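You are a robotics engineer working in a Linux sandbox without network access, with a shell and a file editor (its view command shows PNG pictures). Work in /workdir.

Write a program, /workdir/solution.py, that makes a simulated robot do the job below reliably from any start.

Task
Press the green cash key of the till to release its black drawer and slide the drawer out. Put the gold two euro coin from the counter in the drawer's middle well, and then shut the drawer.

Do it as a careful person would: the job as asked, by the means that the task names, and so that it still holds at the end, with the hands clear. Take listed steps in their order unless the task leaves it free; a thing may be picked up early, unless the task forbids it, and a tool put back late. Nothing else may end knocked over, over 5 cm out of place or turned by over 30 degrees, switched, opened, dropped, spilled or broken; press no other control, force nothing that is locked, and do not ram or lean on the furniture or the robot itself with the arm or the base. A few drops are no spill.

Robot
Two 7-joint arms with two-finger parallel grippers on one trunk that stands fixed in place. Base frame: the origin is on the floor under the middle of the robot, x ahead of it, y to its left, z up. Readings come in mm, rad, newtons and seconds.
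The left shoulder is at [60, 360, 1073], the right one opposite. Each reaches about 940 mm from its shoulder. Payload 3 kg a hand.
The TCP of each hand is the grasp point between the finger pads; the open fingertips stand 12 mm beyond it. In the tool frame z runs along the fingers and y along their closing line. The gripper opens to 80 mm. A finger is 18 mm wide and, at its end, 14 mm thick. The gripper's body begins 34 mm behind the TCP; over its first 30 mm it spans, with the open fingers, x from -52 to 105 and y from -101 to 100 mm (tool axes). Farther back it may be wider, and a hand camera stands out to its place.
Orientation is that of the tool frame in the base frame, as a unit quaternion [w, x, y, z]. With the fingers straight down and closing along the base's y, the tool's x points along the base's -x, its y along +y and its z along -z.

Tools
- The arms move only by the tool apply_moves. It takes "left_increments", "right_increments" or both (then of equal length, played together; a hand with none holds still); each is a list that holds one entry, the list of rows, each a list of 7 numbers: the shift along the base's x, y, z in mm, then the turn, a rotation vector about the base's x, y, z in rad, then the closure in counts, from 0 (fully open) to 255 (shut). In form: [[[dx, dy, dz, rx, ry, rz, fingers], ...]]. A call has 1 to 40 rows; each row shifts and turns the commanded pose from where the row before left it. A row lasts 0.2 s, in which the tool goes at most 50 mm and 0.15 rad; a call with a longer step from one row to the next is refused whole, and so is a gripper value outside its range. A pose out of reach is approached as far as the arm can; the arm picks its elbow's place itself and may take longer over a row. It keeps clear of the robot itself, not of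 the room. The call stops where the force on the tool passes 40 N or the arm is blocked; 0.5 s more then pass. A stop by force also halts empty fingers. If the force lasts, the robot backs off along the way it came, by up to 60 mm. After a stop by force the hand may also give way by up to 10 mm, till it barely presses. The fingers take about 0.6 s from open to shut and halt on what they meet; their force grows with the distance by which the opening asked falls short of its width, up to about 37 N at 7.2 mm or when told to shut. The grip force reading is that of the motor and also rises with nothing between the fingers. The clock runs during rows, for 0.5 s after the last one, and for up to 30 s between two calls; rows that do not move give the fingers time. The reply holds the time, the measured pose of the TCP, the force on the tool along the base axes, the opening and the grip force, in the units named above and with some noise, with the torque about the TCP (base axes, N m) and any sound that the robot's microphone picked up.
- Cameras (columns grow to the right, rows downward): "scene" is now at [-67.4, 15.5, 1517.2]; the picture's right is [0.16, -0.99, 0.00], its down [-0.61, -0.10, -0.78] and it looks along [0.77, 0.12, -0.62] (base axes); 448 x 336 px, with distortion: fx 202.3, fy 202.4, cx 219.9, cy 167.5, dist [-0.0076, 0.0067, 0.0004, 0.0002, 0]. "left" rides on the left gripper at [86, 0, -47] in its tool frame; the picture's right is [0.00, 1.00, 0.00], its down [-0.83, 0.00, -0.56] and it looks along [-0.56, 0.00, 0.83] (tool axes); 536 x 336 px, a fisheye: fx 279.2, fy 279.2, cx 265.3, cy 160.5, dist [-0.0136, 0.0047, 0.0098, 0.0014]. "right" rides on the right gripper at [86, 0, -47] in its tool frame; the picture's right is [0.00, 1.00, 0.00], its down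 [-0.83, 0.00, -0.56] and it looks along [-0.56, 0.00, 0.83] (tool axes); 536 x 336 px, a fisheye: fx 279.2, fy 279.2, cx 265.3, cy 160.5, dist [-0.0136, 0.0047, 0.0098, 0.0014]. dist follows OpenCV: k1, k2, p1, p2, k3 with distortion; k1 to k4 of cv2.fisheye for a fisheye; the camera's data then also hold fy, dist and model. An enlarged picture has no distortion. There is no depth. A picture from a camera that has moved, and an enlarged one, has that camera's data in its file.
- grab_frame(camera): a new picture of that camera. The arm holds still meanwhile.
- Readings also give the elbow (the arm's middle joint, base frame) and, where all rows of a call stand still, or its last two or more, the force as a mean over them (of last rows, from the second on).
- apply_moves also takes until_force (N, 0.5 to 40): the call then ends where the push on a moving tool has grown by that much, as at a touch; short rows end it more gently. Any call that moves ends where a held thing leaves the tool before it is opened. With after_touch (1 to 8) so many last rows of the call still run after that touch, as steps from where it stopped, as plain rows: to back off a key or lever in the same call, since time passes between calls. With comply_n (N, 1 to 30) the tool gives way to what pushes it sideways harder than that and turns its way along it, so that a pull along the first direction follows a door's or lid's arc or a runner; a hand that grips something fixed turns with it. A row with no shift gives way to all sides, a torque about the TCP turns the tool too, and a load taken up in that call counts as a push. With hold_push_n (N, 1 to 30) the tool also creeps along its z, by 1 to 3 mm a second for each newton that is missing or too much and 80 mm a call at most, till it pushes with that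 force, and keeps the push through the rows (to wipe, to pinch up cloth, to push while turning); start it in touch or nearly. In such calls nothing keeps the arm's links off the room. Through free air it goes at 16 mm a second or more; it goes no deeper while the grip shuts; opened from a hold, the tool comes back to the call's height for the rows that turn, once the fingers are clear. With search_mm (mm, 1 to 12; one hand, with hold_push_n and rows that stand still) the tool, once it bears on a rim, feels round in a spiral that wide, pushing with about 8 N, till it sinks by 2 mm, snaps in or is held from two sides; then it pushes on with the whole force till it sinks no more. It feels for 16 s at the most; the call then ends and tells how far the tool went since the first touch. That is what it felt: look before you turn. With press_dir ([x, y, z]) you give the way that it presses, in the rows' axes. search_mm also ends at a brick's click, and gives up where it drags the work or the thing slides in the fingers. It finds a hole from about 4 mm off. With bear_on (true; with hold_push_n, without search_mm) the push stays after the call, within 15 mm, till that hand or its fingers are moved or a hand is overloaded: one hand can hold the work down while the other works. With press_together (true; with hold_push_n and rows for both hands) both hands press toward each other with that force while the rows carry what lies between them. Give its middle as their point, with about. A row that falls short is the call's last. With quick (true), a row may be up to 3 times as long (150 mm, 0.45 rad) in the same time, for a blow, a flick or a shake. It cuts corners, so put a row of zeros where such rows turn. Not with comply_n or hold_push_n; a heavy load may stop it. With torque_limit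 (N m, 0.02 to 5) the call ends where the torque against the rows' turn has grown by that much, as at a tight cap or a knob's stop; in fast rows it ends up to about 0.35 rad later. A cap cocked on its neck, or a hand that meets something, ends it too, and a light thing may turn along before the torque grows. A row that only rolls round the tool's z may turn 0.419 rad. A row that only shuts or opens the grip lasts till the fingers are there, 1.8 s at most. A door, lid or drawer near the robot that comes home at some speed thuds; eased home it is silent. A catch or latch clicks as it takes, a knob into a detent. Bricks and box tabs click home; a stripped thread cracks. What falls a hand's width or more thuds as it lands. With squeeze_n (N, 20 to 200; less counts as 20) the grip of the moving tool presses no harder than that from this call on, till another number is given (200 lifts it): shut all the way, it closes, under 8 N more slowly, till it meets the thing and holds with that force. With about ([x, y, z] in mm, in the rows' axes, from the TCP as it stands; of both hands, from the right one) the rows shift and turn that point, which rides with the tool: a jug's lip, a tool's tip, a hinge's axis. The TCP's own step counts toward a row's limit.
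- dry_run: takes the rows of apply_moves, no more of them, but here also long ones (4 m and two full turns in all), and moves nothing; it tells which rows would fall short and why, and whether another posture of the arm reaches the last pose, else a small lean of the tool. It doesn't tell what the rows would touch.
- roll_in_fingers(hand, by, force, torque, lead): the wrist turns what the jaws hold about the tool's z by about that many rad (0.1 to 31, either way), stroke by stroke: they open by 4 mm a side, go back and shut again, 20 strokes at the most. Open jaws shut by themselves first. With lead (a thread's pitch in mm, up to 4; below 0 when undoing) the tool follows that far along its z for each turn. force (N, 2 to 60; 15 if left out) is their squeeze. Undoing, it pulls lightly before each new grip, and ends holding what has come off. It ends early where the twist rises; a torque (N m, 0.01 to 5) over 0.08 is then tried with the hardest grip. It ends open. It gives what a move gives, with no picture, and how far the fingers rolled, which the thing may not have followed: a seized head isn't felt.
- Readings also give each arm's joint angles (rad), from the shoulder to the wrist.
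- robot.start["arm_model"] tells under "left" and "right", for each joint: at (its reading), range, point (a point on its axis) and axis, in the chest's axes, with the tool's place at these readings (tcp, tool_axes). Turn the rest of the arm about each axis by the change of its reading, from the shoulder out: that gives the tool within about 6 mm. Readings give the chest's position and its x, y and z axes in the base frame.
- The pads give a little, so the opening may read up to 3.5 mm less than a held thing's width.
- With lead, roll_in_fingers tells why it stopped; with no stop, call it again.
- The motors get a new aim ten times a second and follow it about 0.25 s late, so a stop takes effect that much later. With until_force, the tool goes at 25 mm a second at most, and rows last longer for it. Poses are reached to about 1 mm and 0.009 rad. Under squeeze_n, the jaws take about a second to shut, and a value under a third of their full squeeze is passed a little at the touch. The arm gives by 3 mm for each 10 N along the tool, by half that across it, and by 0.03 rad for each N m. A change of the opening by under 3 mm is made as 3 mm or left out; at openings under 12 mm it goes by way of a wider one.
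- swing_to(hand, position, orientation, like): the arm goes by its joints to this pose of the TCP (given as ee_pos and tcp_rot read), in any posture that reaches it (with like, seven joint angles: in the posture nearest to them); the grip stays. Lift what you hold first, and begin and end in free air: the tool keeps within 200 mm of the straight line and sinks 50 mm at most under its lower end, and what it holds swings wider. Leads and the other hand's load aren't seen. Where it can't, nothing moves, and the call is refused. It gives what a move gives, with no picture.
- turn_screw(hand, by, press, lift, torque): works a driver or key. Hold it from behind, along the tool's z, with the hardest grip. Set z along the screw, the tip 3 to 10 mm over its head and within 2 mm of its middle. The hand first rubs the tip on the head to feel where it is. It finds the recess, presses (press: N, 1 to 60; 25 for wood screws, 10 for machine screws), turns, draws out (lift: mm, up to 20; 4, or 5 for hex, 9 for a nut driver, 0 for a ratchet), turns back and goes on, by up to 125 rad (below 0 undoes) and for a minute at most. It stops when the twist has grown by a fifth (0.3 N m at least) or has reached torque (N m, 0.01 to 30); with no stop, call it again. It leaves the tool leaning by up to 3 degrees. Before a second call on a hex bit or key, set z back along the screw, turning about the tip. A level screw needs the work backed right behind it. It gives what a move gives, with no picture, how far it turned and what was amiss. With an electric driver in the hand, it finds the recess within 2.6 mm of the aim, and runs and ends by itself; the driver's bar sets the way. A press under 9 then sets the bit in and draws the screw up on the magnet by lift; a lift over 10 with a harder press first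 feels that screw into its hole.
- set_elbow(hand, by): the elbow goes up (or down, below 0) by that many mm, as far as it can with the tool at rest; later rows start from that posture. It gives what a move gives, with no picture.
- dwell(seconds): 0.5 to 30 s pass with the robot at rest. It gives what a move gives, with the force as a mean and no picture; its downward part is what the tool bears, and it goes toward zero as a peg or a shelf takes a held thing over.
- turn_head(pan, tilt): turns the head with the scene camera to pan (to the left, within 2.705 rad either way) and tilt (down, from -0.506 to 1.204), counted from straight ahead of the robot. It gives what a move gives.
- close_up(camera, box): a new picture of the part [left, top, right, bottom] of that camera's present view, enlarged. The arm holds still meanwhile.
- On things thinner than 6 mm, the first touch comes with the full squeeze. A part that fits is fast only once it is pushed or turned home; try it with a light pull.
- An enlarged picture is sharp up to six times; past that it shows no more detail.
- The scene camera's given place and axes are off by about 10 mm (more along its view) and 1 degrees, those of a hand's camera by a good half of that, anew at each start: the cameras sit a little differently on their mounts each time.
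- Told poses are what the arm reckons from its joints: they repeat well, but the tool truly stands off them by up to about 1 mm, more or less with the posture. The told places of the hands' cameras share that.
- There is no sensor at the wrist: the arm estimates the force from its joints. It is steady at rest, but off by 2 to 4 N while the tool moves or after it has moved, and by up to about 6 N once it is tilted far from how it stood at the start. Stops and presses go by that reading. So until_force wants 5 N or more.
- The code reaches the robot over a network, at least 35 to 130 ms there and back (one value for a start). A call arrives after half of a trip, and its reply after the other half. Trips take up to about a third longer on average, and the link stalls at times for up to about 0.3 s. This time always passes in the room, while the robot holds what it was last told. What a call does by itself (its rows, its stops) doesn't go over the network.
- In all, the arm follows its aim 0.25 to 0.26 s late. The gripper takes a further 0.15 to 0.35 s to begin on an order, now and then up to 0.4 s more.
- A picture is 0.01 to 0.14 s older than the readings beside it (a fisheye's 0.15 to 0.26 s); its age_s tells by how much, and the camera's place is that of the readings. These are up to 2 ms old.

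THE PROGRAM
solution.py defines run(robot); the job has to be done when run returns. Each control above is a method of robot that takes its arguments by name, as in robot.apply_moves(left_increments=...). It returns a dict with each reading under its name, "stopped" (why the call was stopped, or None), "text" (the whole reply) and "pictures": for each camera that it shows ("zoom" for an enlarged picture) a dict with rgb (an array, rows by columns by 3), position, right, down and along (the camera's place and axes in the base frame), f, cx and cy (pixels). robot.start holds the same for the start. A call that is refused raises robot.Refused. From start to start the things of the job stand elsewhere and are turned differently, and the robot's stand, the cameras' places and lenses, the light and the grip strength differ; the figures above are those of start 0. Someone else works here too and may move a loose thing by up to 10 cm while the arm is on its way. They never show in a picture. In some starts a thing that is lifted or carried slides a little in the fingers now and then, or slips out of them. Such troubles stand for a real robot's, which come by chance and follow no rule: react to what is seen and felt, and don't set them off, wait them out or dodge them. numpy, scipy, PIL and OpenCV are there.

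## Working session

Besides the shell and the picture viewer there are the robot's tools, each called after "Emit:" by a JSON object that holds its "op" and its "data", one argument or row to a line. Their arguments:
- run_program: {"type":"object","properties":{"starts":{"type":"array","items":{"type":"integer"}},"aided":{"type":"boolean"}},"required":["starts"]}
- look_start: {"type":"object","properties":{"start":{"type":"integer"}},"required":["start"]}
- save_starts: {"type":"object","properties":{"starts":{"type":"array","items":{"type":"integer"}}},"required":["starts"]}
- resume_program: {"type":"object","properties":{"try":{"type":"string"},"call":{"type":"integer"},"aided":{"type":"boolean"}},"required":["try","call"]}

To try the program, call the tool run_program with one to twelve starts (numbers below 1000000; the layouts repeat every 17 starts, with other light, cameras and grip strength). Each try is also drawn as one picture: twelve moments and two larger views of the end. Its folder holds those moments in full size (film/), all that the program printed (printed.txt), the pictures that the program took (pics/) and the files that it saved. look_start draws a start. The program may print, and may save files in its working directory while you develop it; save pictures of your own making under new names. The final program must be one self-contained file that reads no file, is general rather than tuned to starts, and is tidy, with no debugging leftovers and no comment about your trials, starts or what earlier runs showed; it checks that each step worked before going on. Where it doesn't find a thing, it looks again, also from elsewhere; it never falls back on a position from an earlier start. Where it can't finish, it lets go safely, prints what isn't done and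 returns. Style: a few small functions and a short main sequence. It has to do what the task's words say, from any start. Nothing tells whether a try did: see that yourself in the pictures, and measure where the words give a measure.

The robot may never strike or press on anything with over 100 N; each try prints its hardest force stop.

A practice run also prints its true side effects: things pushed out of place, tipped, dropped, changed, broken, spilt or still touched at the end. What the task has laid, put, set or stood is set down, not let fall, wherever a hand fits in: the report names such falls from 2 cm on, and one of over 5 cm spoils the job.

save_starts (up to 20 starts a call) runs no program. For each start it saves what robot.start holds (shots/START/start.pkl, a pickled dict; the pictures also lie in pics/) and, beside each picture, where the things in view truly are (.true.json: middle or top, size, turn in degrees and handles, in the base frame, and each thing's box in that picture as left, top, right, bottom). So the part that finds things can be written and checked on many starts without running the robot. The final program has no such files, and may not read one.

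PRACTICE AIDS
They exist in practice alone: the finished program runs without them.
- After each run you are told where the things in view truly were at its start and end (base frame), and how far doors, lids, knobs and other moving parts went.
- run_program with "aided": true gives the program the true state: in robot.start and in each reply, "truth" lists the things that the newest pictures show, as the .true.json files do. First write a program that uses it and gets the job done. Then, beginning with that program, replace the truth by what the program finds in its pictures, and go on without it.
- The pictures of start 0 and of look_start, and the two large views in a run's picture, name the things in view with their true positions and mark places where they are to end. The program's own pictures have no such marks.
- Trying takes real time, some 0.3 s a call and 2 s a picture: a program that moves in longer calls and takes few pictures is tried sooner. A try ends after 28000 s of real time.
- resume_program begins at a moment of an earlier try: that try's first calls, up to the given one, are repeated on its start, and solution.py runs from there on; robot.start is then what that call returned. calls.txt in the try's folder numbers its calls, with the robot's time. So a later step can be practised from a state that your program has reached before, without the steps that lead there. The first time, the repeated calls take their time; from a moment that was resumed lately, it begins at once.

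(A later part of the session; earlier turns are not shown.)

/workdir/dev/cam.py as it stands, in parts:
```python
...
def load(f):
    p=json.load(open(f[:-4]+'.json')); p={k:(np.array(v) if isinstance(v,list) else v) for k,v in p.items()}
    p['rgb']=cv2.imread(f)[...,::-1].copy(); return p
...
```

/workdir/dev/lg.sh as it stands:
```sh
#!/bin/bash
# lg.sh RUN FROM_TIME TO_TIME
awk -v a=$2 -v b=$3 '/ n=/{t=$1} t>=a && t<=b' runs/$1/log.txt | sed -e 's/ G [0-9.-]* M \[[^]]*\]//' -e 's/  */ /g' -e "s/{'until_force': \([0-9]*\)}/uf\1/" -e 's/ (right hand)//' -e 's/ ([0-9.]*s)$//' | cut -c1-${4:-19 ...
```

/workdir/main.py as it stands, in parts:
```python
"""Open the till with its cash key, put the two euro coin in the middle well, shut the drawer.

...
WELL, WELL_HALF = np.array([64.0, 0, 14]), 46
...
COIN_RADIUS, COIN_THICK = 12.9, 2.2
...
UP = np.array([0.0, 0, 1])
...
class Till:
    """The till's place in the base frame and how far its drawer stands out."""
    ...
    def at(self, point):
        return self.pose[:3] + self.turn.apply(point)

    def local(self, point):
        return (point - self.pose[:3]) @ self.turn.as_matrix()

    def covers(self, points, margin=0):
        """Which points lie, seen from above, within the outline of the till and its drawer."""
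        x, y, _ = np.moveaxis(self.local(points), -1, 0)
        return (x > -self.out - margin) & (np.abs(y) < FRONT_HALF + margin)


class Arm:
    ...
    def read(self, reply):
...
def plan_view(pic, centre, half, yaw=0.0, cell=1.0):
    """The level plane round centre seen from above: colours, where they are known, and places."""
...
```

View /workdir/runs/012_start13/film.png

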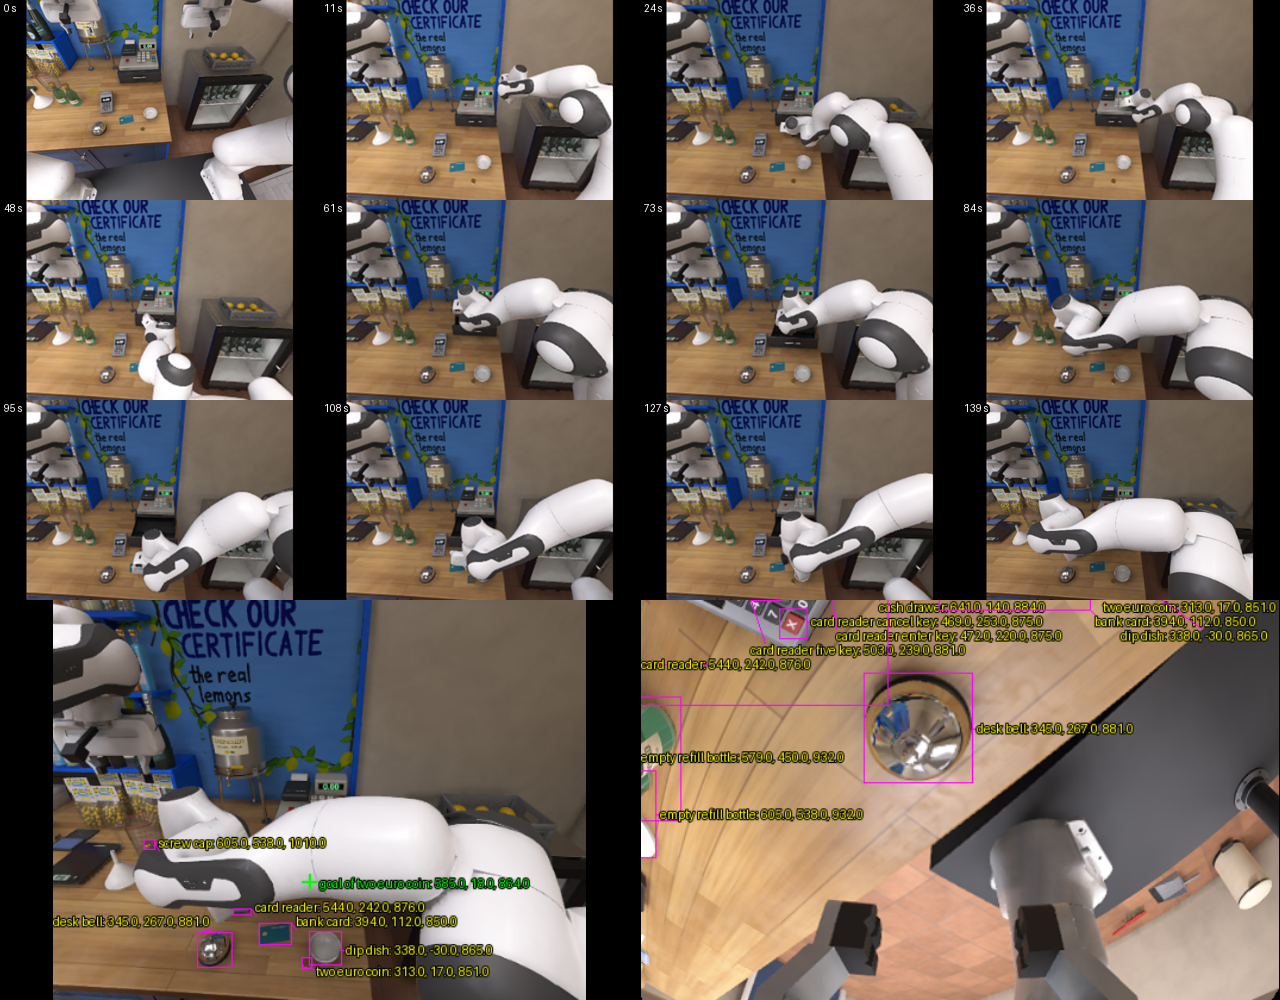

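```bash
cd /workdir && cat > dev/wrist.py <<'E'
import pickle,re,sys,numpy as np
from scipy.spatial.transform import Rotation as Rot
from scipy.optimize import least_squares
m=pickle.load(open('/workdir/shots/0/start.pkl','rb'))['arm_model']['right']
def fk(q):
    P=np.array(m['point']+[m['tcp']])+[0,0,1073]; A=np.array(m['axis']); T=np.array(m['tool_axes'])
    for i in range(7):
        R=Rot.from_rotvec(A[i]*(q[i]-m['at'][i]))
        P[i+1:]=P[i]+R.apply(P[i+1:]-P[i]); T=R.apply(T)
        if i<6: A[i+1:]=R.apply(A[i+1:])
    return P,A,T
def nums(s): return np.array([float(x) for x in re.findall(r'-?\d+\.?\d*',s)])
if __name__=='__main__':
  for run,tilt,roll in [a.split(',') for a in sys.argv[1:]]:
    L=open(f'/workdir/runs/{run}/log.txt').read().split('\n')
    t=[l for l in L if l.startswith('= choose_arm')][0]; key=nums(t.split('key=')[1].split(']')[0]); yaw=nums(t.split('yaw=')[1])[0]
    Rz=Rot.from_euler('z',yaw); o=key-Rz.apply([98,-116,144])
    i=L.index('> pull_tab')
    for l in (L[i+4],L[i+8]):
        pos=o+Rz.apply(nums(l.split('[')[1].split(']')[0])); q=nums(l.split(' q ')[1].split(']')[0]); el=nums(l.split(' el ')[1])
        R=Rot.from_euler('ZYZ',[yaw,np.pi-np.radians(float(tilt)),-np.radians(float(roll))])
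        def f(x):
            P,A,T=fk(x); return np.r_[P[7]-pos,P[3]-el,300*(T.T-R.as_matrix()).ravel()]
        r=least_squares(f,q); P,A,T=fk(r.x)
        print(run,'tcp',Rz.inv().apply(pos-o).round(),'wrist',Rz.inv().apply(P[5]-o).round(),'axis6',Rz.inv().apply(A[5]).round(2),'q',r.x.round(2),round(r.cost))
E
python dev/wrist.py 009_start1,60,90 009_start4,60,90 009_start11,60,90 009_start13,60,90 012_start{9,7,13,2,6,8},70,135; dev/lg.sh 012_start8 118 220 150 | grep -v 'n=1 .*w \(4\|0\)' | sed 's/ q \[.*//' 
```

```text
009_start1 tcp [-36.   0.  71.] wrist [-215.  -88.  174.] axis6 [-0.5   0.   -0.87] q [ 1.43  1.09 -1.08  1.75 -0.52 -0.13 -0.  ] 0
009_start1 tcp [-131.   -1.   71.] wrist [-302.  -87.  191.] axis6 [-0.49 -0.19 -0.85] q [ 1.76  1.09 -1.25  2.06 -0.62 -0.2   0.2 ] 2
009_start4 tcp [-36.  -1.  71.] wrist [-208.  -88.  187.] axis6 [-0.49 -0.16 -0.85] q [ 0.99  1.03 -0.75  1.38 -0.89  0.16  0.17] 0
009_start4 tcp [-126.   -1.   71.] wrist [-286.  -80.  207.] axis6 [-0.45 -0.43 -0.78] q [ 1.32  0.95 -0.97  1.7  -1.06  0.09  0.45] 0
009_start11 tcp [-36.   1.  71.] wrist [-216.  -87.  172.] axis6 [-0.5   0.03 -0.87] q [ 1.12  1.09 -0.86  1.42 -0.66 -0.02 -0.03] 0
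009_start11 tcp [-126.   -1.   71.] wrist [-298.  -88.  184.] axis6 [-0.49 -0.15 -0.86] q [ 1.49  1.1  -1.14  1.8  -0.66 -0.18  0.15] 1
009_start13 tcp [-36.  -0.  71.] wrist [-215.  -88.  175.] axis6 [-0.5  -0.   -0.87] q [ 1.5   1.09 -1.14  1.9  -0.44 -0.1   0.  ] 0
009_start13 tcp [-49.   0.  72.] wrist [-225.  -88.  181.] axis6 [-0.5  -0.08 -0.86] q [ 1.53  1.08 -1.17  1.93 -0.52 -0.1   0.08] 0
012_start9 tcp [-35.   0.  69.] wrist [-217.  -80.  175.] axis6 [-0.31 -0.42 -0.85] q [ 1.2   1.15 -0.72  1.15 -1.11  0.35 -0.35] 0
012_start9 tcp [-124.   -1.   68.] wrist [-300.  -69.  192.] axis6 [-0.26 -0.63 -0.73] q [ 1.49  1.   -0.85  1.52 -1.28  0.35 -0.1 ] 0
012_start7 tcp [-36.  -1.  68.] wrist [-206.  -52.  206.] axis6 [-0.2  -0.81 -0.55] q [ 1.18  1.05 -0.84  1.36 -1.66  0.16  0.16] 0
012_start7 tcp [-125.   -0.   69.] wrist [-292.  -33.  217.] axis6 [-0.13 -0.93 -0.35] q [ 1.44  0.89 -0.9   1.69 -1.89  0.26  0.41] 0
012_start13 tcp [-37.   1.  68.] wrist [-226.  -86.  154.] axis6 [-0.34 -0.19 -0.92] q [ 1.61  1.37 -1.31  1.91 -0.35 -0.18 -0.6 ] 0
012_start13 tcp [-125.   -2.   68.] wrist [-329.  -85.  111.] axis6 [-0.32  0.34 -0.89] q [ 1.88  1.35 -1.23  2.18  0.29 -0.18 -1.13] 0
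012_start2 tcp [-36.  -0.  69.] wrist [-226.  -87.  151.] axis6 [-0.34 -0.14 -0.93] q [ 1.58  1.37 -1.28  1.8  -0.33 -0.15 -0.65] 0
012_start2 tcp [-123.   -1.   69.] wrist [-312.  -88.  152.] axis6 [-0.34 -0.16 -0.93] q [ 1.84  1.36 -1.32  2.07 -0.28 -0.17 -0.63] 0
012_start6 tcp [-36.   0.  69.] wrist [-234.  -87.  129.] axis6 [-0.34  0.13 -0.93] q [ 1.62  1.37 -1.25  1.92 -0.02 -0.16 -0.92] 0
012_start6 tcp [-62.  -1.  69.] wrist [-264.  -86.  117.] axis6 [-0.33  0.27 -0.91] q [ 1.7   1.36 -1.23  2.    0.15 -0.17 -1.06] 1
012_start8 tcp [-37.  -0.  68.] wrist [-224.  -85.  160.] axis6 [-0.33 -0.26 -0.91] q [ 1.32  1.4  -1.31  1.72 -0.47 -0.24 -0.52] 0
012_start8 tcp [-125.   -1.   69.] wrist [-310.  -84.  166.] axis6 [-0.32 -0.32 -0.89] q [ 1.6   1.42 -1.37  2.03 -0.46 -0.3  -0.46] 0
 121.2 r n=13 [-421.3 -19.9 110.1] w 41.8 F [0.7, 2.0, 1.2]
= find_coin [404.1, -40.1, 850.0]
 123.0 r n=2 [-421.4 -20.5 39.7] w 41.8 F [-0.6, 1.8, 2.5]
= find_coin [403.1, -39.1, 850.0]
 125.0 r n=3 [-421.5 -20.1 19.4] w 41.8 F [-1.0, 0.1, 3.1]
 126.9 r n=8 [-421.9 -19.2 12.1] w 41.8 F [1.8, 0.2, 3.4] uf6 stopped in row 7: touch
 128.6 r n=1 [-421.9 -19.2 12.2] w 24.1 F [1.8, 0.3, 3.1]
 130.3 r n=6 [-422.2 -19.2 47.2] w 24.1 F [0.7, 0.5, 0.1]
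= pick_coin True
> lay_coin
! lay_coin Slipped('the coin slipped out of the fingers')
> rise
 132.8 r n=3 [-421.9 -19.6 133.8] w 0.0 F [-1.0, 1.7, 1.8]
> coin_in_well
 135.7 r n=12 [-147.3 -0.2 175. ] w 0.0 F [-0.6, 1.6, 1.7]
= find_coin None
 137.6 r n=2 [-147.2 0.4 204.3] w 0.0 F [1.8, 1.4, 2.8]
= find_coin None
= coin_in_well False
> search_counter
 140.6 r n=8 [-430.7 40.2 219.3] w 0.0 F [0.4, 1.6, 1.6]
= find_coin [404.1, -41.1, 850.0]
= search_counter [404.1, -41.1, 850.0] pic
> free_attitude
= free_attitude [-0.11, 0.0, 1.83]
> pick_coin
 146.0 r n=13 [-420.3 -21.7 110.3] w 42.2 F [-1.0, 2.0, 2.7]
= find_coin [404.1, -40.1, 850.0]
 147.8 r n=2 [-421.2 -21.2 39.4] w 42.2 F [0.6, 2.0, 3.7]
= find_coin [404.1, -39.1, 850.0]
 149.6 r n=2 [-420.4 -19.3 20.8] w 42.2 F [0.2, 3.3, 2.4]
 151.6 r n=9 [-421. -19.3 12.3] w 42.2 F [-0.7, 1.4, 0.8] uf6 stopped in row 7: touch
 153.3 r n=1 [-421.1 -19.3 12.3] w 24.1 F [-0.6, 1.9, 1.1]
 155.1 r n=6 [-420.9 -18.7 47.5] w 24.1 F [0.8, 0.6, 2.6]
= pick_coin True
> lay_coin
 156.2 r n=3 [-421. -19.5 79.7] w 24.1 F [1.4, 2.9, 0.3]
 158.8 r n=10 [-421.3 -0.5 119.6] w 24.1 F [1.0, -0.8, 0.4]
! lay_coin Slipped('the coin slipped out of the fingers')
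> rise
> coin_in_well
 162.8 r n=3 [-146.8 -0.2 173.8] w 0.0 F [0.3, 1.0, 2.4]
= find_coin None
 164.6 r n=2 [-147.6 0.8 204.3] w 0.0 F [0.9, 2.5, 1.9]
= find_coin None
= coin_in_well False
> search_counter
 167.6 r n=8 [-430.1 -40.1 219.5] w 0.0 F [-0.2, 0.6, 4.0]
= find_coin [543.1, -33.1, 850.0]
= search_counter [543.1, -33.1, 850.0] pic
> free_attitude
> push_drawer
 171.1 r n=5 [-249.7 -78.3 174.7] w 0.0 F [0.9, 3.2, 2.3]
 172.8 r n=5 [-250.9 -77.7 69.7] w 0.0 F [0.8, 0.2, 2.4]
 176.6 r n=16 [-114.1 -78.1 69.9] w 0.0 F [-0.7, 2.3, 2.5]
 177.6 r n=2 [-148.8 -78.4 70.3] w 0.0 F [0.7, 1.9, -0.1]
 178.7 r n=3 [-148.6 -77.8 174.7] w 0.0 F [0.1, 2.6, 2.6]
> measure_drawer
 179.9 r n=3 [-130.4 19.6 215.3] w 0.0 F [0.9, 0.4, 1.9]
= drawer_out 98.00
> search_counter
 182.9 r n=8 [-430.4 -0. 219.8] w 0.0 F [1.0, -0.2, 3.0]
= find_coin [543.1, -33.1, 850.0]
= search_counter [543.1, -33.1, 850.0] pic
> free_attitude
= free_attitude [-0.11, 0.0, 3.14]
> pick_coin
 186.9 r n=5 [-283.7 2.8 110.3] w 42.2 F [-1.5, 0.6, 2.5]
= find_coin [544.1, -33.1, 850.0]
 188.7 r n=2 [-282.3 2.7 40.8] w 42.2 F [0.5, 1.2, 2.6]
= find_coin None
= pick_coin False
> rise
 191.1 r n=5 [-282.2 2.5 133.9] w 42.2 F [1.9, 2.6, 1.0]
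> search_counter
 192.7 r n=5 [-430.3 40.3 220.9] w 42.2 F [1.6, 1.9, 0.3]
= find_coin [527.1, -95.1, 850.0]
= search_counter [527.1, -95.1, 850.0] pic
> free_attitude
= free_attitude [-0.11, 0.0, 3.14]
> pick_coin
 196.4 r n=6 [-293. -61. 109.8] w 42.2 F [-0.8, 1.1, 1.6]
= find_coin [527.1, -95.1, 850.0]
 198.3 r n=2 [-291.9 -60.8 40.4] w 42.2 F [0.5, -0.1, 2.7]
= find_coin [527.1, -94.1, 850.0]
 200.3 r n=3 [-292.2 -60.8 19.9] w 42.2 F [-0.5, 0.6, 1.5]
 202.2 r n=8 [-292.3 -59.6 12.3] w 42.2 F [-0.8, 1.8, 2.7] uf6 stopped in row 6: touch
 203.4 r n=1 [-292.3 -59.6 12.3] w 24.1 F [-0.9, 1.8, 2.8]
 205.1 r n=6 [-292.6 -60.2 46.9] w 24.1 F [-0.5, 1.0, 1.2]
= pick_coin True
> lay_coin
 206.3 r n=3 [-292.5 -60.6 80. ] w 24.1 F [0.2, 3.6, 0.4]
 207.7 r n=4 [-292.9 1.1 120. ] w 24.1 F [0.4, 0.5, 1.1]
 209.0 r n=4 [-381.2 -0.5 119.6] w 24.1 F [2.3, 1.3, 0.8]
 211.2 r n=7 [-382.2 0.3 28.2] w 24.1 F [-1.3, 1.8, 4.2] stopped in row 7: the force on the tool passed its limit at 48 N (the reading
! lay_coin Trouble('the right hand fell short: stopped in row 7: the force on the tool passed its limit at 48 N (the readings are from after the stop)
! stow_coin Trouble('the right hand fell short: stopped in row 7: the force on the tool passed its limit at 48 N (the readings are from after the stop
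> withdraw
 212.2 r n=40 [-382. 0.5 28.2] w 24.1 F [-0.4, 1.7, 3.4] uf6 stopped in row 2: touch
 213.4 r n=1 [-382. 0.4 28.2] w 35.9 F [-0.7, 1.5, 2.7]
 214.6 r n=3 [-382.4 -0.2 87.8] w 35.9 F [0.0, 1.6, 1.5]
 215.7 r n=3 [-382.8 -0.2 168.1] w 35.9 F [0.4, 2.0, 2.5]
```

```bash
cd /workdir && cat > dev/ns.py <<'E'
import sys,json,glob; sys.path.insert(0,'dev')
from wrist import *
lo,hi=np.array(m['range']).T
def lay(i):
    t={x['name']:x for f in glob.glob(f'shots/{i}/pics/*.true.json') for x in json.load(open(f))['things']}
    a=t['cash drawer']['axis']; yaw=np.arctan2(-a[1],-a[0]); Rz=Rot.from_euler('z',yaw)
    return np.array(t['cash key']['centre'])-Rz.apply([98,-116,144]),yaw,Rz
def low(P,A):
    s=abs(A[5][2]); c=np.sqrt(1-s*s)
    return min(P[5][2]+125*A[5][2]-45*c, P[5][2]-50*A[5][2]-50*c)-850
if __name__=='__main__':
 for i in (13,8,9):
  o,yaw,Rz=lay(i)
  for tilt,dh in ((60,0),(70,0),(65,0.3)):
    for x in (-22,-147):
      pos=o+Rz.apply([x,0,68.5]); R=Rot.from_euler('ZYZ',[yaw+dh,np.pi-np.radians(tilt),-np.radians(135)])
      q=np.array([1.5,1.2,-1.2,1.9,-0.4,-0.1,-0.6]); out=[]
      for q5 in (-0.4,-0.8,-1.2,-1.6,-2.0,-2.4):
        def f(x):
            P,A,T=fk(x); return np.r_[P[7]-pos,300*(x[4]-q5),300*(T.T-R.as_matrix()).ravel()]
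        r=least_squares(f,q); q=r.x; P,A,T=fk(q)
        out.append(f"{q5}: low {low(P,A):4.0f} elz {P[3][2]:4.0f} q2 {q[1]:.1f} q6 {q[5]:5.2f}{'!' if r.cost>1 or (q<lo).any() or (q>hi).any() else ' '}")
      print(i,tilt,dh,x,'|'.join(out))
E
python dev/ns.py
```

```text
13 60 0 -22 -0.4: low   38 elz 1184 q2 1.1 q6 -0.11 |-0.8: low   66 elz 1196 q2 1.1 q6 -0.08 |-1.2: low   94 elz 1219 q2 1.0 q6  0.02 |-1.6: low  106 elz 1262 q2 0.7 q6  0.28 |-2.0: low   90 elz 1268 q2 0.7 q6  0.78 |-2.4: low   62 elz 1160 q2 1.2 q6  1.24 
13 60 0 -147 -0.4: low   48 elz 1197 q2 1.1 q6 -0.14 |-0.8: low   78 elz 1206 q2 1.1 q6 -0.12 |-1.2: low  111 elz 1226 q2 1.0 q6 -0.05 |-1.6: low  129 elz 1292 q2 0.7 q6  0.26 |-2.0: low  107 elz 1316 q2 0.5 q6  0.96 |-2.4: low   73 elz 1171 q2 1.2 q6  1.51 
13 70 0 -22 -0.4: low   25 elz 1113 q2 1.4 q6 -0.19 |-0.8: low   62 elz 1118 q2 1.4 q6 -0.18 |-1.2: low  103 elz 1131 q2 1.3 q6 -0.13 |-1.6: low  124 elz 1186 q2 1.1 q6  0.08 |-2.0: low   97 elz 1274 q2 0.7 q6  0.63 |-2.4: low   56 elz 1222 q2 0.9 q6  1.15 
13 70 0 -147 -0.4: low   32 elz 1120 q2 1.4 q6 -0.19 |-0.8: low   69 elz 1123 q2 1.4 q6 -0.18 |-1.2: low  112 elz 1133 q2 1.3 q6 -0.15 |-1.6: low  139 elz 1201 q2 1.1 q6  0.08 |-2.0: low  106 elz 1326 q2 0.4 q6  0.86 |-2.4: low   63 elz 1236 q2 0.9 q6  1.45 
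13 65 0.3 -22 -0.4: low   22 elz 1133 q2 1.3 q6 -0.55 |-0.8: low  120 elz 1015 q2 1.8 q6 -0.78!|-1.2: low  145 elz 1094 q2 1.5 q6 -0.54!|-1.6: low  154 elz 1175 q2 1.1 q6 -0.23!|-2.0: low  142 elz 1252 q2 0.8 q6  0.15!|-2.4: low  116 elz 1279 q2 0.6 q6  0.44!
13 65 0.3 -147 -0.4: low   35 elz 1119 q2 1.4 q6 -0.62!|-0.8: low  137 elz  948 q2 2.0 q6 -0.95!|-1.2: low  161 elz 1043 q2 1.7 q6 -0.68!|-1.6: low  172 elz 1197 q2 1.1 q6 -0.18!|-2.0: low  158 elz 1312 q2 0.5 q6  0.33!|-2.4: low  157 elz 1327 q2 0.4 q6  0.47 
8 60 0 -22 -0.4: low   30 elz 1174 q2 1.1 q6 -0.11 |-0.8: low   57 elz 1185 q2 1.1 q6 -0.07 |-1.2: low   82 elz 1204 q2 1.0 q6  0.02 |-1.6: low   92 elz 1235 q2 0.8 q6  0.25 |-2.0: low   79 elz 1235 q2 0.8 q6  0.66 |-2.4: low   53 elz 1143 q2 1.3 q6  1.07 
8 60 0 -147 -0.4: low   41 elz 1190 q2 1.1 q6 -0.22 |-0.8: low   74 elz 1189 q2 1.1 q6 -0.21 |-1.2: low  114 elz 1189 q2 1.1 q6 -0.21 |-1.6: low  145 elz 1224 q2 1.0 q6 -0.06 |-2.0: low  195 elz 1173 q2 1.2 q6 -0.25 |-2.4: low  174 elz 1172 q2 1.2 q6 -0.25 
8 70 0 -22 -0.4: low   20 elz 1106 q2 1.4 q6 -0.21 |-0.8: low   58 elz 1109 q2 1.4 q6 -0.20 |-1.2: low  100 elz 1119 q2 1.4 q6 -0.17 |-1.6: low  122 elz 1161 q2 1.2 q6  0.00 |-2.0: low   94 elz 1239 q2 0.8 q6  0.48 |-2.4: low   52 elz 1206 q2 1.0 q6  0.95 
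8 70 0 -147 -0.4: low   30 elz 1106 q2 1.4 q6 -0.29 |-0.8: low   73 elz 1092 q2 1.5 q6 -0.32 |-1.2: low  141 elz 1041 q2 1.7 q6 -0.46 |-1.6: low  164 elz 1120 q2 1.4 q6 -0.20!|-2.0: low  126 elz 1290 q2 0.6 q6  0.50 |-2.4: low   65 elz 1254 q2 0.8 q6  1.21 
8 65 0.3 -22 -0.4: low    9 elz 1141 q2 1.2 q6 -0.52 |-0.8: low  103 elz 1054 q2 1.6 q6 -0.68!|-1.2: low  128 elz 1110 q2 1.4 q6 -0.48!|-1.6: low  136 elz 1152 q2 1.2 q6 -0.26!|-2.0: low  125 elz 1210 q2 0.9 q6  0.04!|-2.4: low   98 elz 1237 q2 0.8 q6  0.34!
8 65 0.3 -147 -0.4: low   30 elz 1116 q2 1.4 q6 -0.69!|-0.8: low  127 elz  991 q2 1.9 q6 -0.89!|-1.2: low  155 elz 1085 q2 1.5 q6 -0.63!|-1.6: low  166 elz 1206 q2 1.1 q6 -0.20!|-2.0: low  152 elz 1299 q2 0.6 q6  0.27!|-2.4: low  122 elz 1313 q2 0.5 q6  0.55!
9 60 0 -22 -0.4: low   29 elz 1130 q2 1.2 q6  0.27 |-0.8: low   43 elz 1147 q2 1.1 q6  0.34 |-1.2: low   53 elz 1157 q2 1.1 q6  0.48 |-1.6: low   56 elz 1156 q2 1.1 q6  0.66 |-2.0: low   52 elz 1135 q2 1.2 q6  0.88 |-2.4: low   41 elz 1087 q2 1.4 q6  1.10 
9 60 0 -147 -0.4: low   41 elz 1179 q2 1.1 q6  0.12 |-0.8: low   63 elz 1205 q2 1.0 q6  0.19 |-1.2: low   81 elz 1235 q2 0.8 q6  0.35 |-1.6: low   88 elz 1255 q2 0.7 q6  0.64 |-2.0: low   79 elz 1226 q2 0.9 q6  1.02 |-2.4: low   60 elz 1133 q2 1.3 q6  1.37 
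9 70 0 -22 -0.4: low   12 elz 1098 q2 1.4 q6  0.18 |-0.8: low   30 elz 1121 q2 1.3 q6  0.25 |-1.2: low   43 elz 1142 q2 1.1 q6  0.38 |-1.6: low   47 elz 1156 q2 1.1 q6  0.57 |-2.0: low   42 elz 1152 q2 1.1 q6  0.80 |-2.4: low   28 elz 1116 q2 1.3 q6  1.03 
9 70 0 -147 -0.4: low   23 elz 1125 q2 1.3 q6  0.06 |-0.8: low   50 elz 1154 q2 1.2 q6  0.13 |-1.2: low   72 elz 1193 q2 1.0 q6  0.27 |-1.6: low   81 elz 1237 q2 0.8 q6  0.56 |-2.0: low   69 elz 1246 q2 0.8 q6  0.95 |-2.4: low   46 elz 1178 q2 1.1 q6  1.31 
9 65 0.3 -22 -0.4: low    5 elz 1119 q2 1.3 q6 -0.15 |-0.8: low   33 elz 1127 q2 1.2 q6 -0.12 |-1.2: low   55 elz 1137 q2 1.2 q6 -0.04 |-1.6: low   63 elz 1153 q2 1.1 q6  0.13 |-2.0: low   52 elz 1158 q2 1.1 q6  0.38 |-2.4: low   29 elz 1114 q2 1.3 q6  0.68 
9 65 0.3 -147 -0.4: low   23 elz 1141 q2 1.3 q6 -0.33 |-0.8: low   67 elz 1122 q2 1.4 q6 -0.36 |-1.2: low  146 elz 1069 q2 1.6 q6 -0.51!|-1.6: low  153 elz 1145 q2 1.3 q6 -0.23!|-2.0: low  144 elz 1220 q2 0.9 q6  0.10!|-2.4: low  170 elz 1161 q2 1.2 q6 -0.13 
```

```bash
cd /workdir && mkdir -p data && for r in runs/012_*; do for f in $r/d*.pkl; do cp $f data/$(basename $r)_$(basename $f); done; done; ls data | wc -l
cat > dev/patches.py <<'E'
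import sys,glob,pickle; sys.path.insert(0,'.')
from main import *
ims=[]
for f in sorted(glob.glob(sys.argv[1])):
    d=pickle.load(open(f,'rb'))
    c=[t for t in d['truth'] or [] if t['name']=='two euro coin']
    if not c or d['who']=='measure_drawer': continue
    c=np.array(c[0]['centre'])
    rgb,seen,pl=plan_view(d['pic'],c+UP,28,cell=0.7)
    if not seen.all(): continue
    im=(rgb*255).astype(np.uint8)[...,::-1].copy(); cv2.putText(im,f.split('start')[1][:-4],(0,9),0,0.33,(255,255,255)); ims.append(im)
while len(ims)%18: ims.append(ims[0]*0)
cv2.imwrite('pics/p.png',np.vstack([np.hstack(ims[i:i+18]) for i in range(0,len(ims),18)]))
E
python dev/patches.py 'data/*.pkl'
```

```text
144
```

View /workdir/pics/p.png

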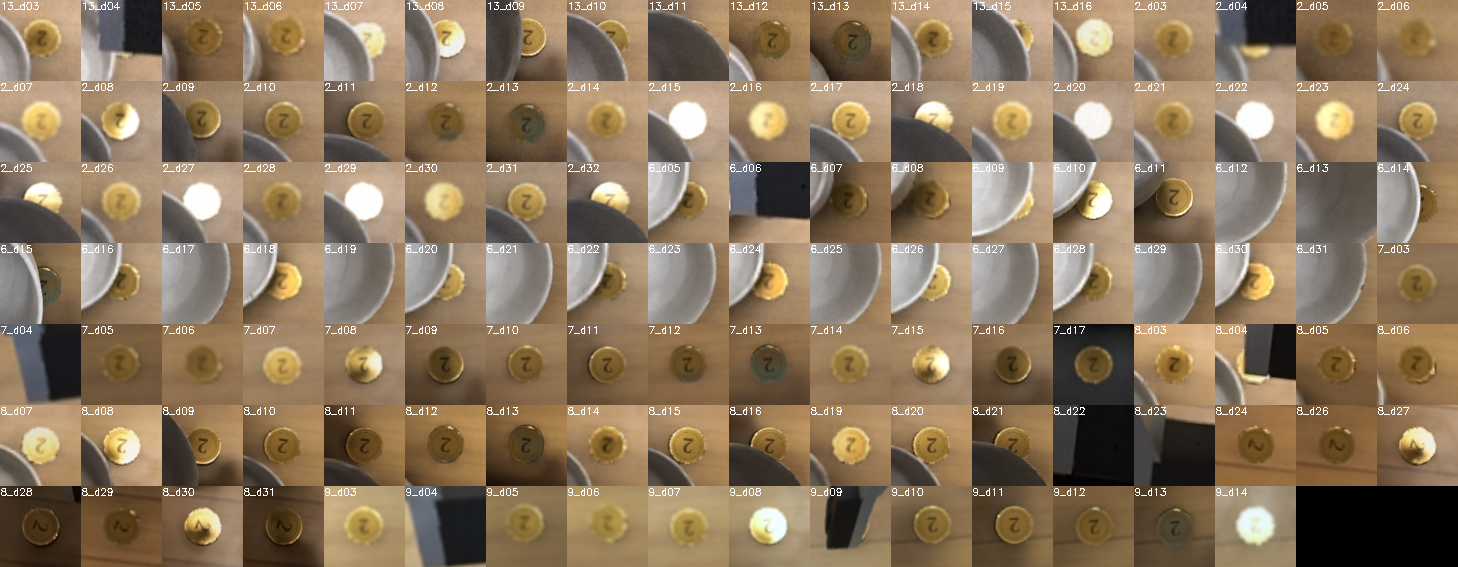

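```bash
cd /workdir && cat > dev/ev.py <<'E'
import sys,glob,pickle; sys.path.insert(0,'.')
from main import *
from multiprocessing import Pool
def maps(pic, centre, half):
    rgb, seen, places = plan_view(pic, centre + COIN_THICK * UP, half + 30)
    r, g, b = cv2.split(np.log(cv2.GaussianBlur(rgb, (0, 0), 1.0) + 0.03))
    tone = np.dstack([g, 5 * (r - g), 2 * (g - b)])
    ways = [np.array([np.cos(a), np.sin(a)]) for a in np.linspace(0, 2 * np.pi, 24, endpoint=False)]
    core, inner, outer, beyond, far = (np.array([np.roll(tone, np.round(w * (COIN_RADIUS + d)).astype(int), (0, 1)) for w in ways]) for d in (-5, -2.5, 3, 7, 13))
    n = lambda a: np.sqrt((a * a).sum(-1))
    steps = np.sort(n(inner - outer) - n(outer - beyond), axis=0)
    rough = np.sort(np.maximum(n(outer - beyond), n(beyond - far)), axis=0)
    ground = np.median(beyond, axis=0)
    dev = np.sort(np.maximum(n(beyond - ground), n(far - ground)), axis=0)
    unit = (inner - outer) / (n(inner - outer) + n(outer - beyond) + 0.1)[..., None]
    whole = ndimage.minimum_filter(seen, 33, mode="constant") & (np.abs(places - centre)[..., :2].max(-1) <= half)
    S = dict(old=steps[3:12].mean(0), mid=steps[6:16].mean(0), 
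             sub=steps[3:14].mean(0) - rough[12], ratio=steps[3:14].mean(0) / (rough[12] + 0.05), ratio2=steps[3:14].mean(0) / (dev[12] + 0.05),
             ratio3=steps[5:14].mean(0) / (dev[12] + 0.1), ratio4=steps[5:14].mean(0) / (rough[14] + 0.1), unit=n(unit.mean(0)))
    return {k: v * whole for k, v in S.items()}, places
def one(f):
    d = pickle.load(open(f, 'rb'))
    if d['who'] == 'measure_drawer': return
    till = Till(d['till']); till.out = d['out']
    c = [t for t in d['truth'] or [] if t['name'] == 'two euro coin']
    c = np.array(c[0]['centre']) if c else np.zeros(3)
    x, y, z = till.local(d['tcp'])
    if d['who'] == 'coin_in_well': S, pl = maps(d['pic'], till.at(WELL - [till.out, 0, 0]), 46)
    else:
        S, pl = maps(d['pic'], till.at([x + 30 * (z > 200), y, 0]), 200 if z > 200 else 100)
        S = {k: v * ~till.covers(pl) for k, v in S.items()}
    dist = np.linalg.norm((pl - c)[..., :2], axis=-1)
    return f, z, {k: ((v * (dist < 3.5)).max(), (v * (dist > 5)).max(), till.local(pl.reshape(-1, 3)[(v * (dist > 5)).argmax()])[:2].round()) for k, v in S.items()}
if __name__ == '__main__':
    R = [r for r in Pool(4).map(one, sorted(glob.glob('data/*.pkl'))) if r]
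    pickle.dump(R, open('/tmp/R.pkl', 'wb'))
    for k in R[0][2]:
        t = np.array([r[2][k][0] for r in R]); f = np.array([r[2][k][1] for r in R]); i = f.argsort()[-3:]
        print(k, 'false', np.percentile(f, [50, 90, 100]).round(2), 'true pct', np.percentile(t, [20, 30, 40, 50, 80]).round(2), 'n>maxfalse', (t > f.max()).sum(), 'n>1.3max', (t > 1.3 * f.max()).sum(), 'of', len(t), [(R[j][0][14:-4], R[j][2][k][2].tolist()) for j in i])
E
nproc; time python dev/ev.py
```

```text
2
old false [0.4  0.93 1.29] true pct [0.13 0.34 0.41 0.47 0.59] n>maxfalse 1 n>1.3max 0 of 128 [('8_d05', [-387.0, 239.0]), ('9_d12', [-371.0, 103.0]), ('13_d05', [-389.0, 234.0])]
mid false [1.3  1.9  2.13] true pct [0.29 0.45 0.48 0.52 0.66] n>maxfalse 0 n>1.3max 0 of 128 [('9_d12', [-370.0, 103.0]), ('9_d10', [-370.0, 102.0]), ('8_d11', [-330.0, 52.0])]
sub false [0.43 0.87 1.19] true pct [0.06 0.3  0.35 0.39 0.53] n>maxfalse 1 n>1.3max 0 of 128 [('9_d03', [-369.0, 103.0]), ('9_d10', [-371.0, 103.0]), ('9_d12', [-371.0, 103.0])]
ratio false [2.9  5.04 6.83] true pct [1.06 2.9  3.41 3.64 5.07] n>maxfalse 2 n>1.3max 0 of 128 [('8_d26', [-369.0, 109.0]), ('8_d29', [-370.0, 109.0]), ('9_d12', [-371.0, 104.0])]
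ratio2 false [1.73 3.49 5.35] true pct [0.49 1.01 1.8  2.26 3.19] n>maxfalse 1 n>1.3max 1 of 128 [('2_d23', [-369.0, 107.0]), ('9_d10', [-371.0, 103.0]), ('9_d12', [-372.0, 104.0])]
ratio3 false [1.76 3.63 5.48] true pct [0.49 1.04 1.55 1.94 2.51] n>maxfalse 1 n>1.3max 1 of 128 [('2_d23', [-369.0, 107.0]), ('9_d10', [-371.0, 103.0]), ('9_d12', [-372.0, 104.0])]
ratio4 false [2.42 3.78 4.45] true pct [0.81 2.19 2.49 2.7  3.47] n>maxfalse 3 n>1.3max 0 of 128 [('2_d16', [-369.0, 109.0]), ('9_d12', [-370.0, 105.0]), ('9_d10', [-371.0, 103.0])]
unit false [0.62 0.71 0.79] true pct [0.4  0.56 0.61 0.7  0.77] n>maxfalse 6 n>1.3max 0 of 128 [('13_d05', [-389.0, 234.0]), ('2_d23', [-369.0, 108.0]), ('8_d05', [-387.0, 239.0])]
real	0m40.501s
user	1m7.757s
sys	0m11.442s
```

```bash
cd /workdir && python - <<'E'
s=open('dev/ev.py').read()
i=s.index('    ways = '); j=s.index('    return {k: v * whole')
s=s[:i]+'''    gx, gy = np.gradient(tone, axis=(0, 1))
    x, y = np.mgrid[-26:27, -26:27]; rad = np.hypot(x, y)
    rim = np.exp(-((rad - COIN_RADIUS) / 1.2) ** 2); rim /= rim.sum()
    around = ((rad > 18) & (rad < 26)) * 1.0; around /= around.sum()
    from scipy.signal import fftconvolve
    whole = ndimage.minimum_filter(seen, 33, mode="constant") & (np.abs(places - centre)[..., :2].max(-1) <= half)
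    S = {}
    for eps in (0.03, 0.05, 0.08):
        e = (gx ** 2 + gy ** 2).sum(-1)
        z = ((gx + 1j * gy) ** 2).sum(-1) / (e + eps ** 2)
        ring = fftconvolve(z, rim * np.exp(-2j * np.arctan2(y, x)), 'same').real
        busy = fftconvolve(np.abs(z), around, 'same')
        for k in (0, 0.3, 0.6):
            S[eps, k] = ring - k * busy
'''+s[j:]
open('dev/ev.py','w').write(s)
E
time python dev/ev.py
```

```text
(0.03, 0) false [0.47 0.64 0.75] true pct [0.3  0.44 0.71 0.77 0.85] n>maxfalse 68 n>1.3max 0 of 128 [('13_d16', [-427.0, -24.0]), ('9_d06', [-198.0, 216.0]), ('8_d06', [-196.0, 221.0])]
(0.03, 0.3) false [0.35 0.49 0.66] true pct [0.18 0.35 0.59 0.68 0.77] n>maxfalse 69 n>1.3max 2 of 128 [('7_d07', [-419.0, -25.0]), ('13_d16', [-427.0, -24.0]), ('9_d05', [-428.0, -23.0])]
(0.03, 0.6) false [0.22 0.39 0.61] true pct [0.06 0.25 0.49 0.58 0.69] n>maxfalse 58 n>1.3max 1 of 128 [('7_d07', [-419.0, -25.0]), ('9_d06', [-426.0, -21.0]), ('9_d05', [-428.0, -23.0])]
(0.05, 0) false [0.44 0.6  0.73] true pct [0.27 0.41 0.62 0.69 0.81] n>maxfalse 48 n>1.3max 0 of 128 [('8_d05', [-387.0, 239.0]), ('9_d06', [-198.0, 216.0]), ('8_d06', [-196.0, 221.0])]
(0.05, 0.3) false [0.34 0.47 0.56] true pct [0.19 0.34 0.58 0.64 0.74] n>maxfalse 78 n>1.3max 30 of 128 [('8_d06', [-196.0, 221.0]), ('9_d05', [-428.0, -23.0]), ('13_d16', [-427.0, -24.0])]
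(0.05, 0.6) false [0.24 0.37 0.54] true pct [0.1  0.27 0.5  0.58 0.7 ] n>maxfalse 71 n>1.3max 27 of 128 [('13_d16', [-427.0, -24.0]), ('7_d07', [-419.0, -25.0]), ('9_d05', [-428.0, -23.0])]
(0.08, 0) false [0.4  0.53 0.69] true pct [0.23 0.36 0.52 0.56 0.72] n>maxfalse 33 n>1.3max 1 of 128 [('7_d05', [-388.0, 233.0]), ('8_d05', [-387.0, 239.0]), ('8_d06', [-196.0, 221.0])]
(0.08, 0.3) false [0.31 0.43 0.53] true pct [0.18 0.32 0.49 0.54 0.68] n>maxfalse 66 n>1.3max 19 of 128 [('7_d05', [-388.0, 233.0]), ('8_d06', [-196.0, 221.0]), ('8_d05', [-387.0, 239.0])]
(0.08, 0.6) false [0.23 0.33 0.43] true pct [0.12 0.27 0.44 0.51 0.64] n>maxfalse 80 n>1.3max 47 of 128 [('9_d05', [-428.0, -23.0]), ('7_d07', [-419.0, -25.0]), ('13_d16', [-427.0, -24.0])]
real	0m5.823s
user	0m9.766s
sys	0m1.496s
```

```bash
cd /workdir && python - <<'E'
s=open('dev/ev.py').read()
s=s.replace('dist < 3.5','dist < 10').replace('dist > 5','dist > 12')
s=s.replace("for k in (0, 0.3, 0.6):\n            S[eps, k] = ring - k * busy","""for k in (0.5, 0.8):
            S[eps, k] = ring - k * busy
        q = np.array([fftconvolve(z, 4 * rim * np.exp(-2j * np.arctan2(y, x)) * (np.cos(np.arctan2(y, x) - a) > 0.707), 'same').real for a in np.arange(8) * np.pi / 4])
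        S[eps, 'q'] = np.sort(q, axis=0)[1:5].mean(0) - 0.5 * busy""")
open('dev/ev.py','w').write(s)
E
python dev/ev.py; python - <<'E'
import pickle
R=pickle.load(open('/tmp/R.pkl','rb'))
for k in [(0.05,0.8),(0.05,'q')]:
  print(' '.join(f"{r[0][14:-4]}:{r[2][k][0]:.2f}/{r[2][k][1]:.2f}" for r in R if 0.1<r[2][k][0]<0.5))
E
```

```text
(0.03, 0.5) false [0.21 0.3  0.37] true pct [0.11 0.28 0.52 0.61 0.72] n>maxfalse 86 n>1.3max 82 of 128 [('6_d08', [-194.0, 222.0]), ('8_d05', [-387.0, 239.0]), ('8_d06', [-196.0, 221.0])]
(0.03, 0.8) false [0.07 0.15 0.22] true pct [0.   0.18 0.41 0.51 0.64] n>maxfalse 86 n>1.3max 86 of 128 [('8_d16', [-470.0, 11.0]), ('2_d19', [-604.0, 147.0]), ('6_d09', [-583.0, -290.0])]
(0.03, 'q') false [0.18 0.28 0.37] true pct [0.01 0.19 0.5  0.63 0.74] n>maxfalse 86 n>1.3max 79 of 128 [('6_d08', [-194.0, 222.0]), ('8_d05', [-387.0, 239.0]), ('8_d06', [-196.0, 221.0])]
(0.05, 0.5) false [0.23 0.33 0.4 ] true pct [0.14 0.3  0.53 0.6  0.71] n>maxfalse 86 n>1.3max 78 of 128 [('7_d05', [-388.0, 233.0]), ('8_d06', [-196.0, 221.0]), ('8_d05', [-387.0, 239.0])]
(0.05, 0.8) false [0.12 0.21 0.27] true pct [0.05 0.23 0.45 0.54 0.67] n>maxfalse 86 n>1.3max 86 of 128 [('6_d09', [-583.0, -290.0]), ('8_d16', [-470.0, 11.0]), ('2_d19', [-604.0, 147.0])]
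(0.05, 'q') false [0.19 0.3  0.4 ] true pct [0.03 0.2  0.51 0.6  0.73] n>maxfalse 85 n>1.3max 76 of 128 [('9_d06', [-198.0, 216.0]), ('8_d06', [-196.0, 221.0]), ('8_d05', [-387.0, 239.0])]
(0.08, 0.5) false [0.25 0.33 0.44] true pct [0.15 0.29 0.46 0.52 0.66] n>maxfalse 81 n>1.3max 47 of 128 [('9_d05', [-388.0, 233.0]), ('7_d05', [-388.0, 233.0]), ('8_d05', [-387.0, 239.0])]
(0.08, 0.8) false [0.17 0.25 0.3 ] true pct [0.08 0.24 0.42 0.49 0.62] n>maxfalse 86 n>1.3max 82 of 128 [('2_d05', [-386.0, 238.0]), ('8_d05', [-387.0, 239.0]), ('7_d05', [-387.0, 234.0])]
(0.08, 'q') false [0.2  0.3  0.44] true pct [0.04 0.19 0.44 0.51 0.67] n>maxfalse 76 n>1.3max 45 of 128 [('8_d06', [-196.0, 221.0]), ('7_d05', [-387.0, 234.0]), ('8_d05', [-387.0, 239.0])]
13_d05:0.48/0.16 13_d06:0.45/0.12 13_d07:0.18/0.17 13_d08:0.37/0.06 13_d09:0.21/0.15 13_d12:0.48/0.01 13_d13:0.46/0.04 2_d06:0.49/0.10 2_d13:0.50/0.03 2_d18:0.25/0.14 2_d25:0.26/0.14 2_d32:0.24/0.16 6_d05:0.22/0.24 6_d07:0.44/0.15 6_d08:0.39/0.18 6_d10:0.39/0.04 6_d15:0.10/0.10 6_d16:0.20/0.12 6_d18:0.44/0.15 6_d20:0.13/0.12 6_d22:0.18/0.12 6_d24:0.45/0.15 6_d26:0.16/0.16 6_d28:0.21/0.14 6_d30:0.42/0.11 8_d09:0.37/0.16 8_d16:0.23/0.26 8_d21:0.17/0.23 9_d09:0.19/0.21 9_d13:0.40/0.24
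13_d07:0.13/0.18 13_d08:0.46/0.07 13_d09:0.17/0.22 2_d18:0.18/0.19 2_d25:0.20/0.17 2_d32:0.19/0.21 6_d05:0.19/0.26 6_d08:0.47/0.36 6_d10:0.40/0.05 6_d16:0.22/0.18 6_d18:0.48/0.19 6_d22:0.18/0.22 6_d24:0.46/0.20 6_d28:0.18/0.23 6_d30:0.45/0.20 8_d09:0.44/0.24 8_d16:0.25/0.28 8_d21:0.13/0.25 9_d09:0.22/0.25 9_d13:0.42/0.26
```

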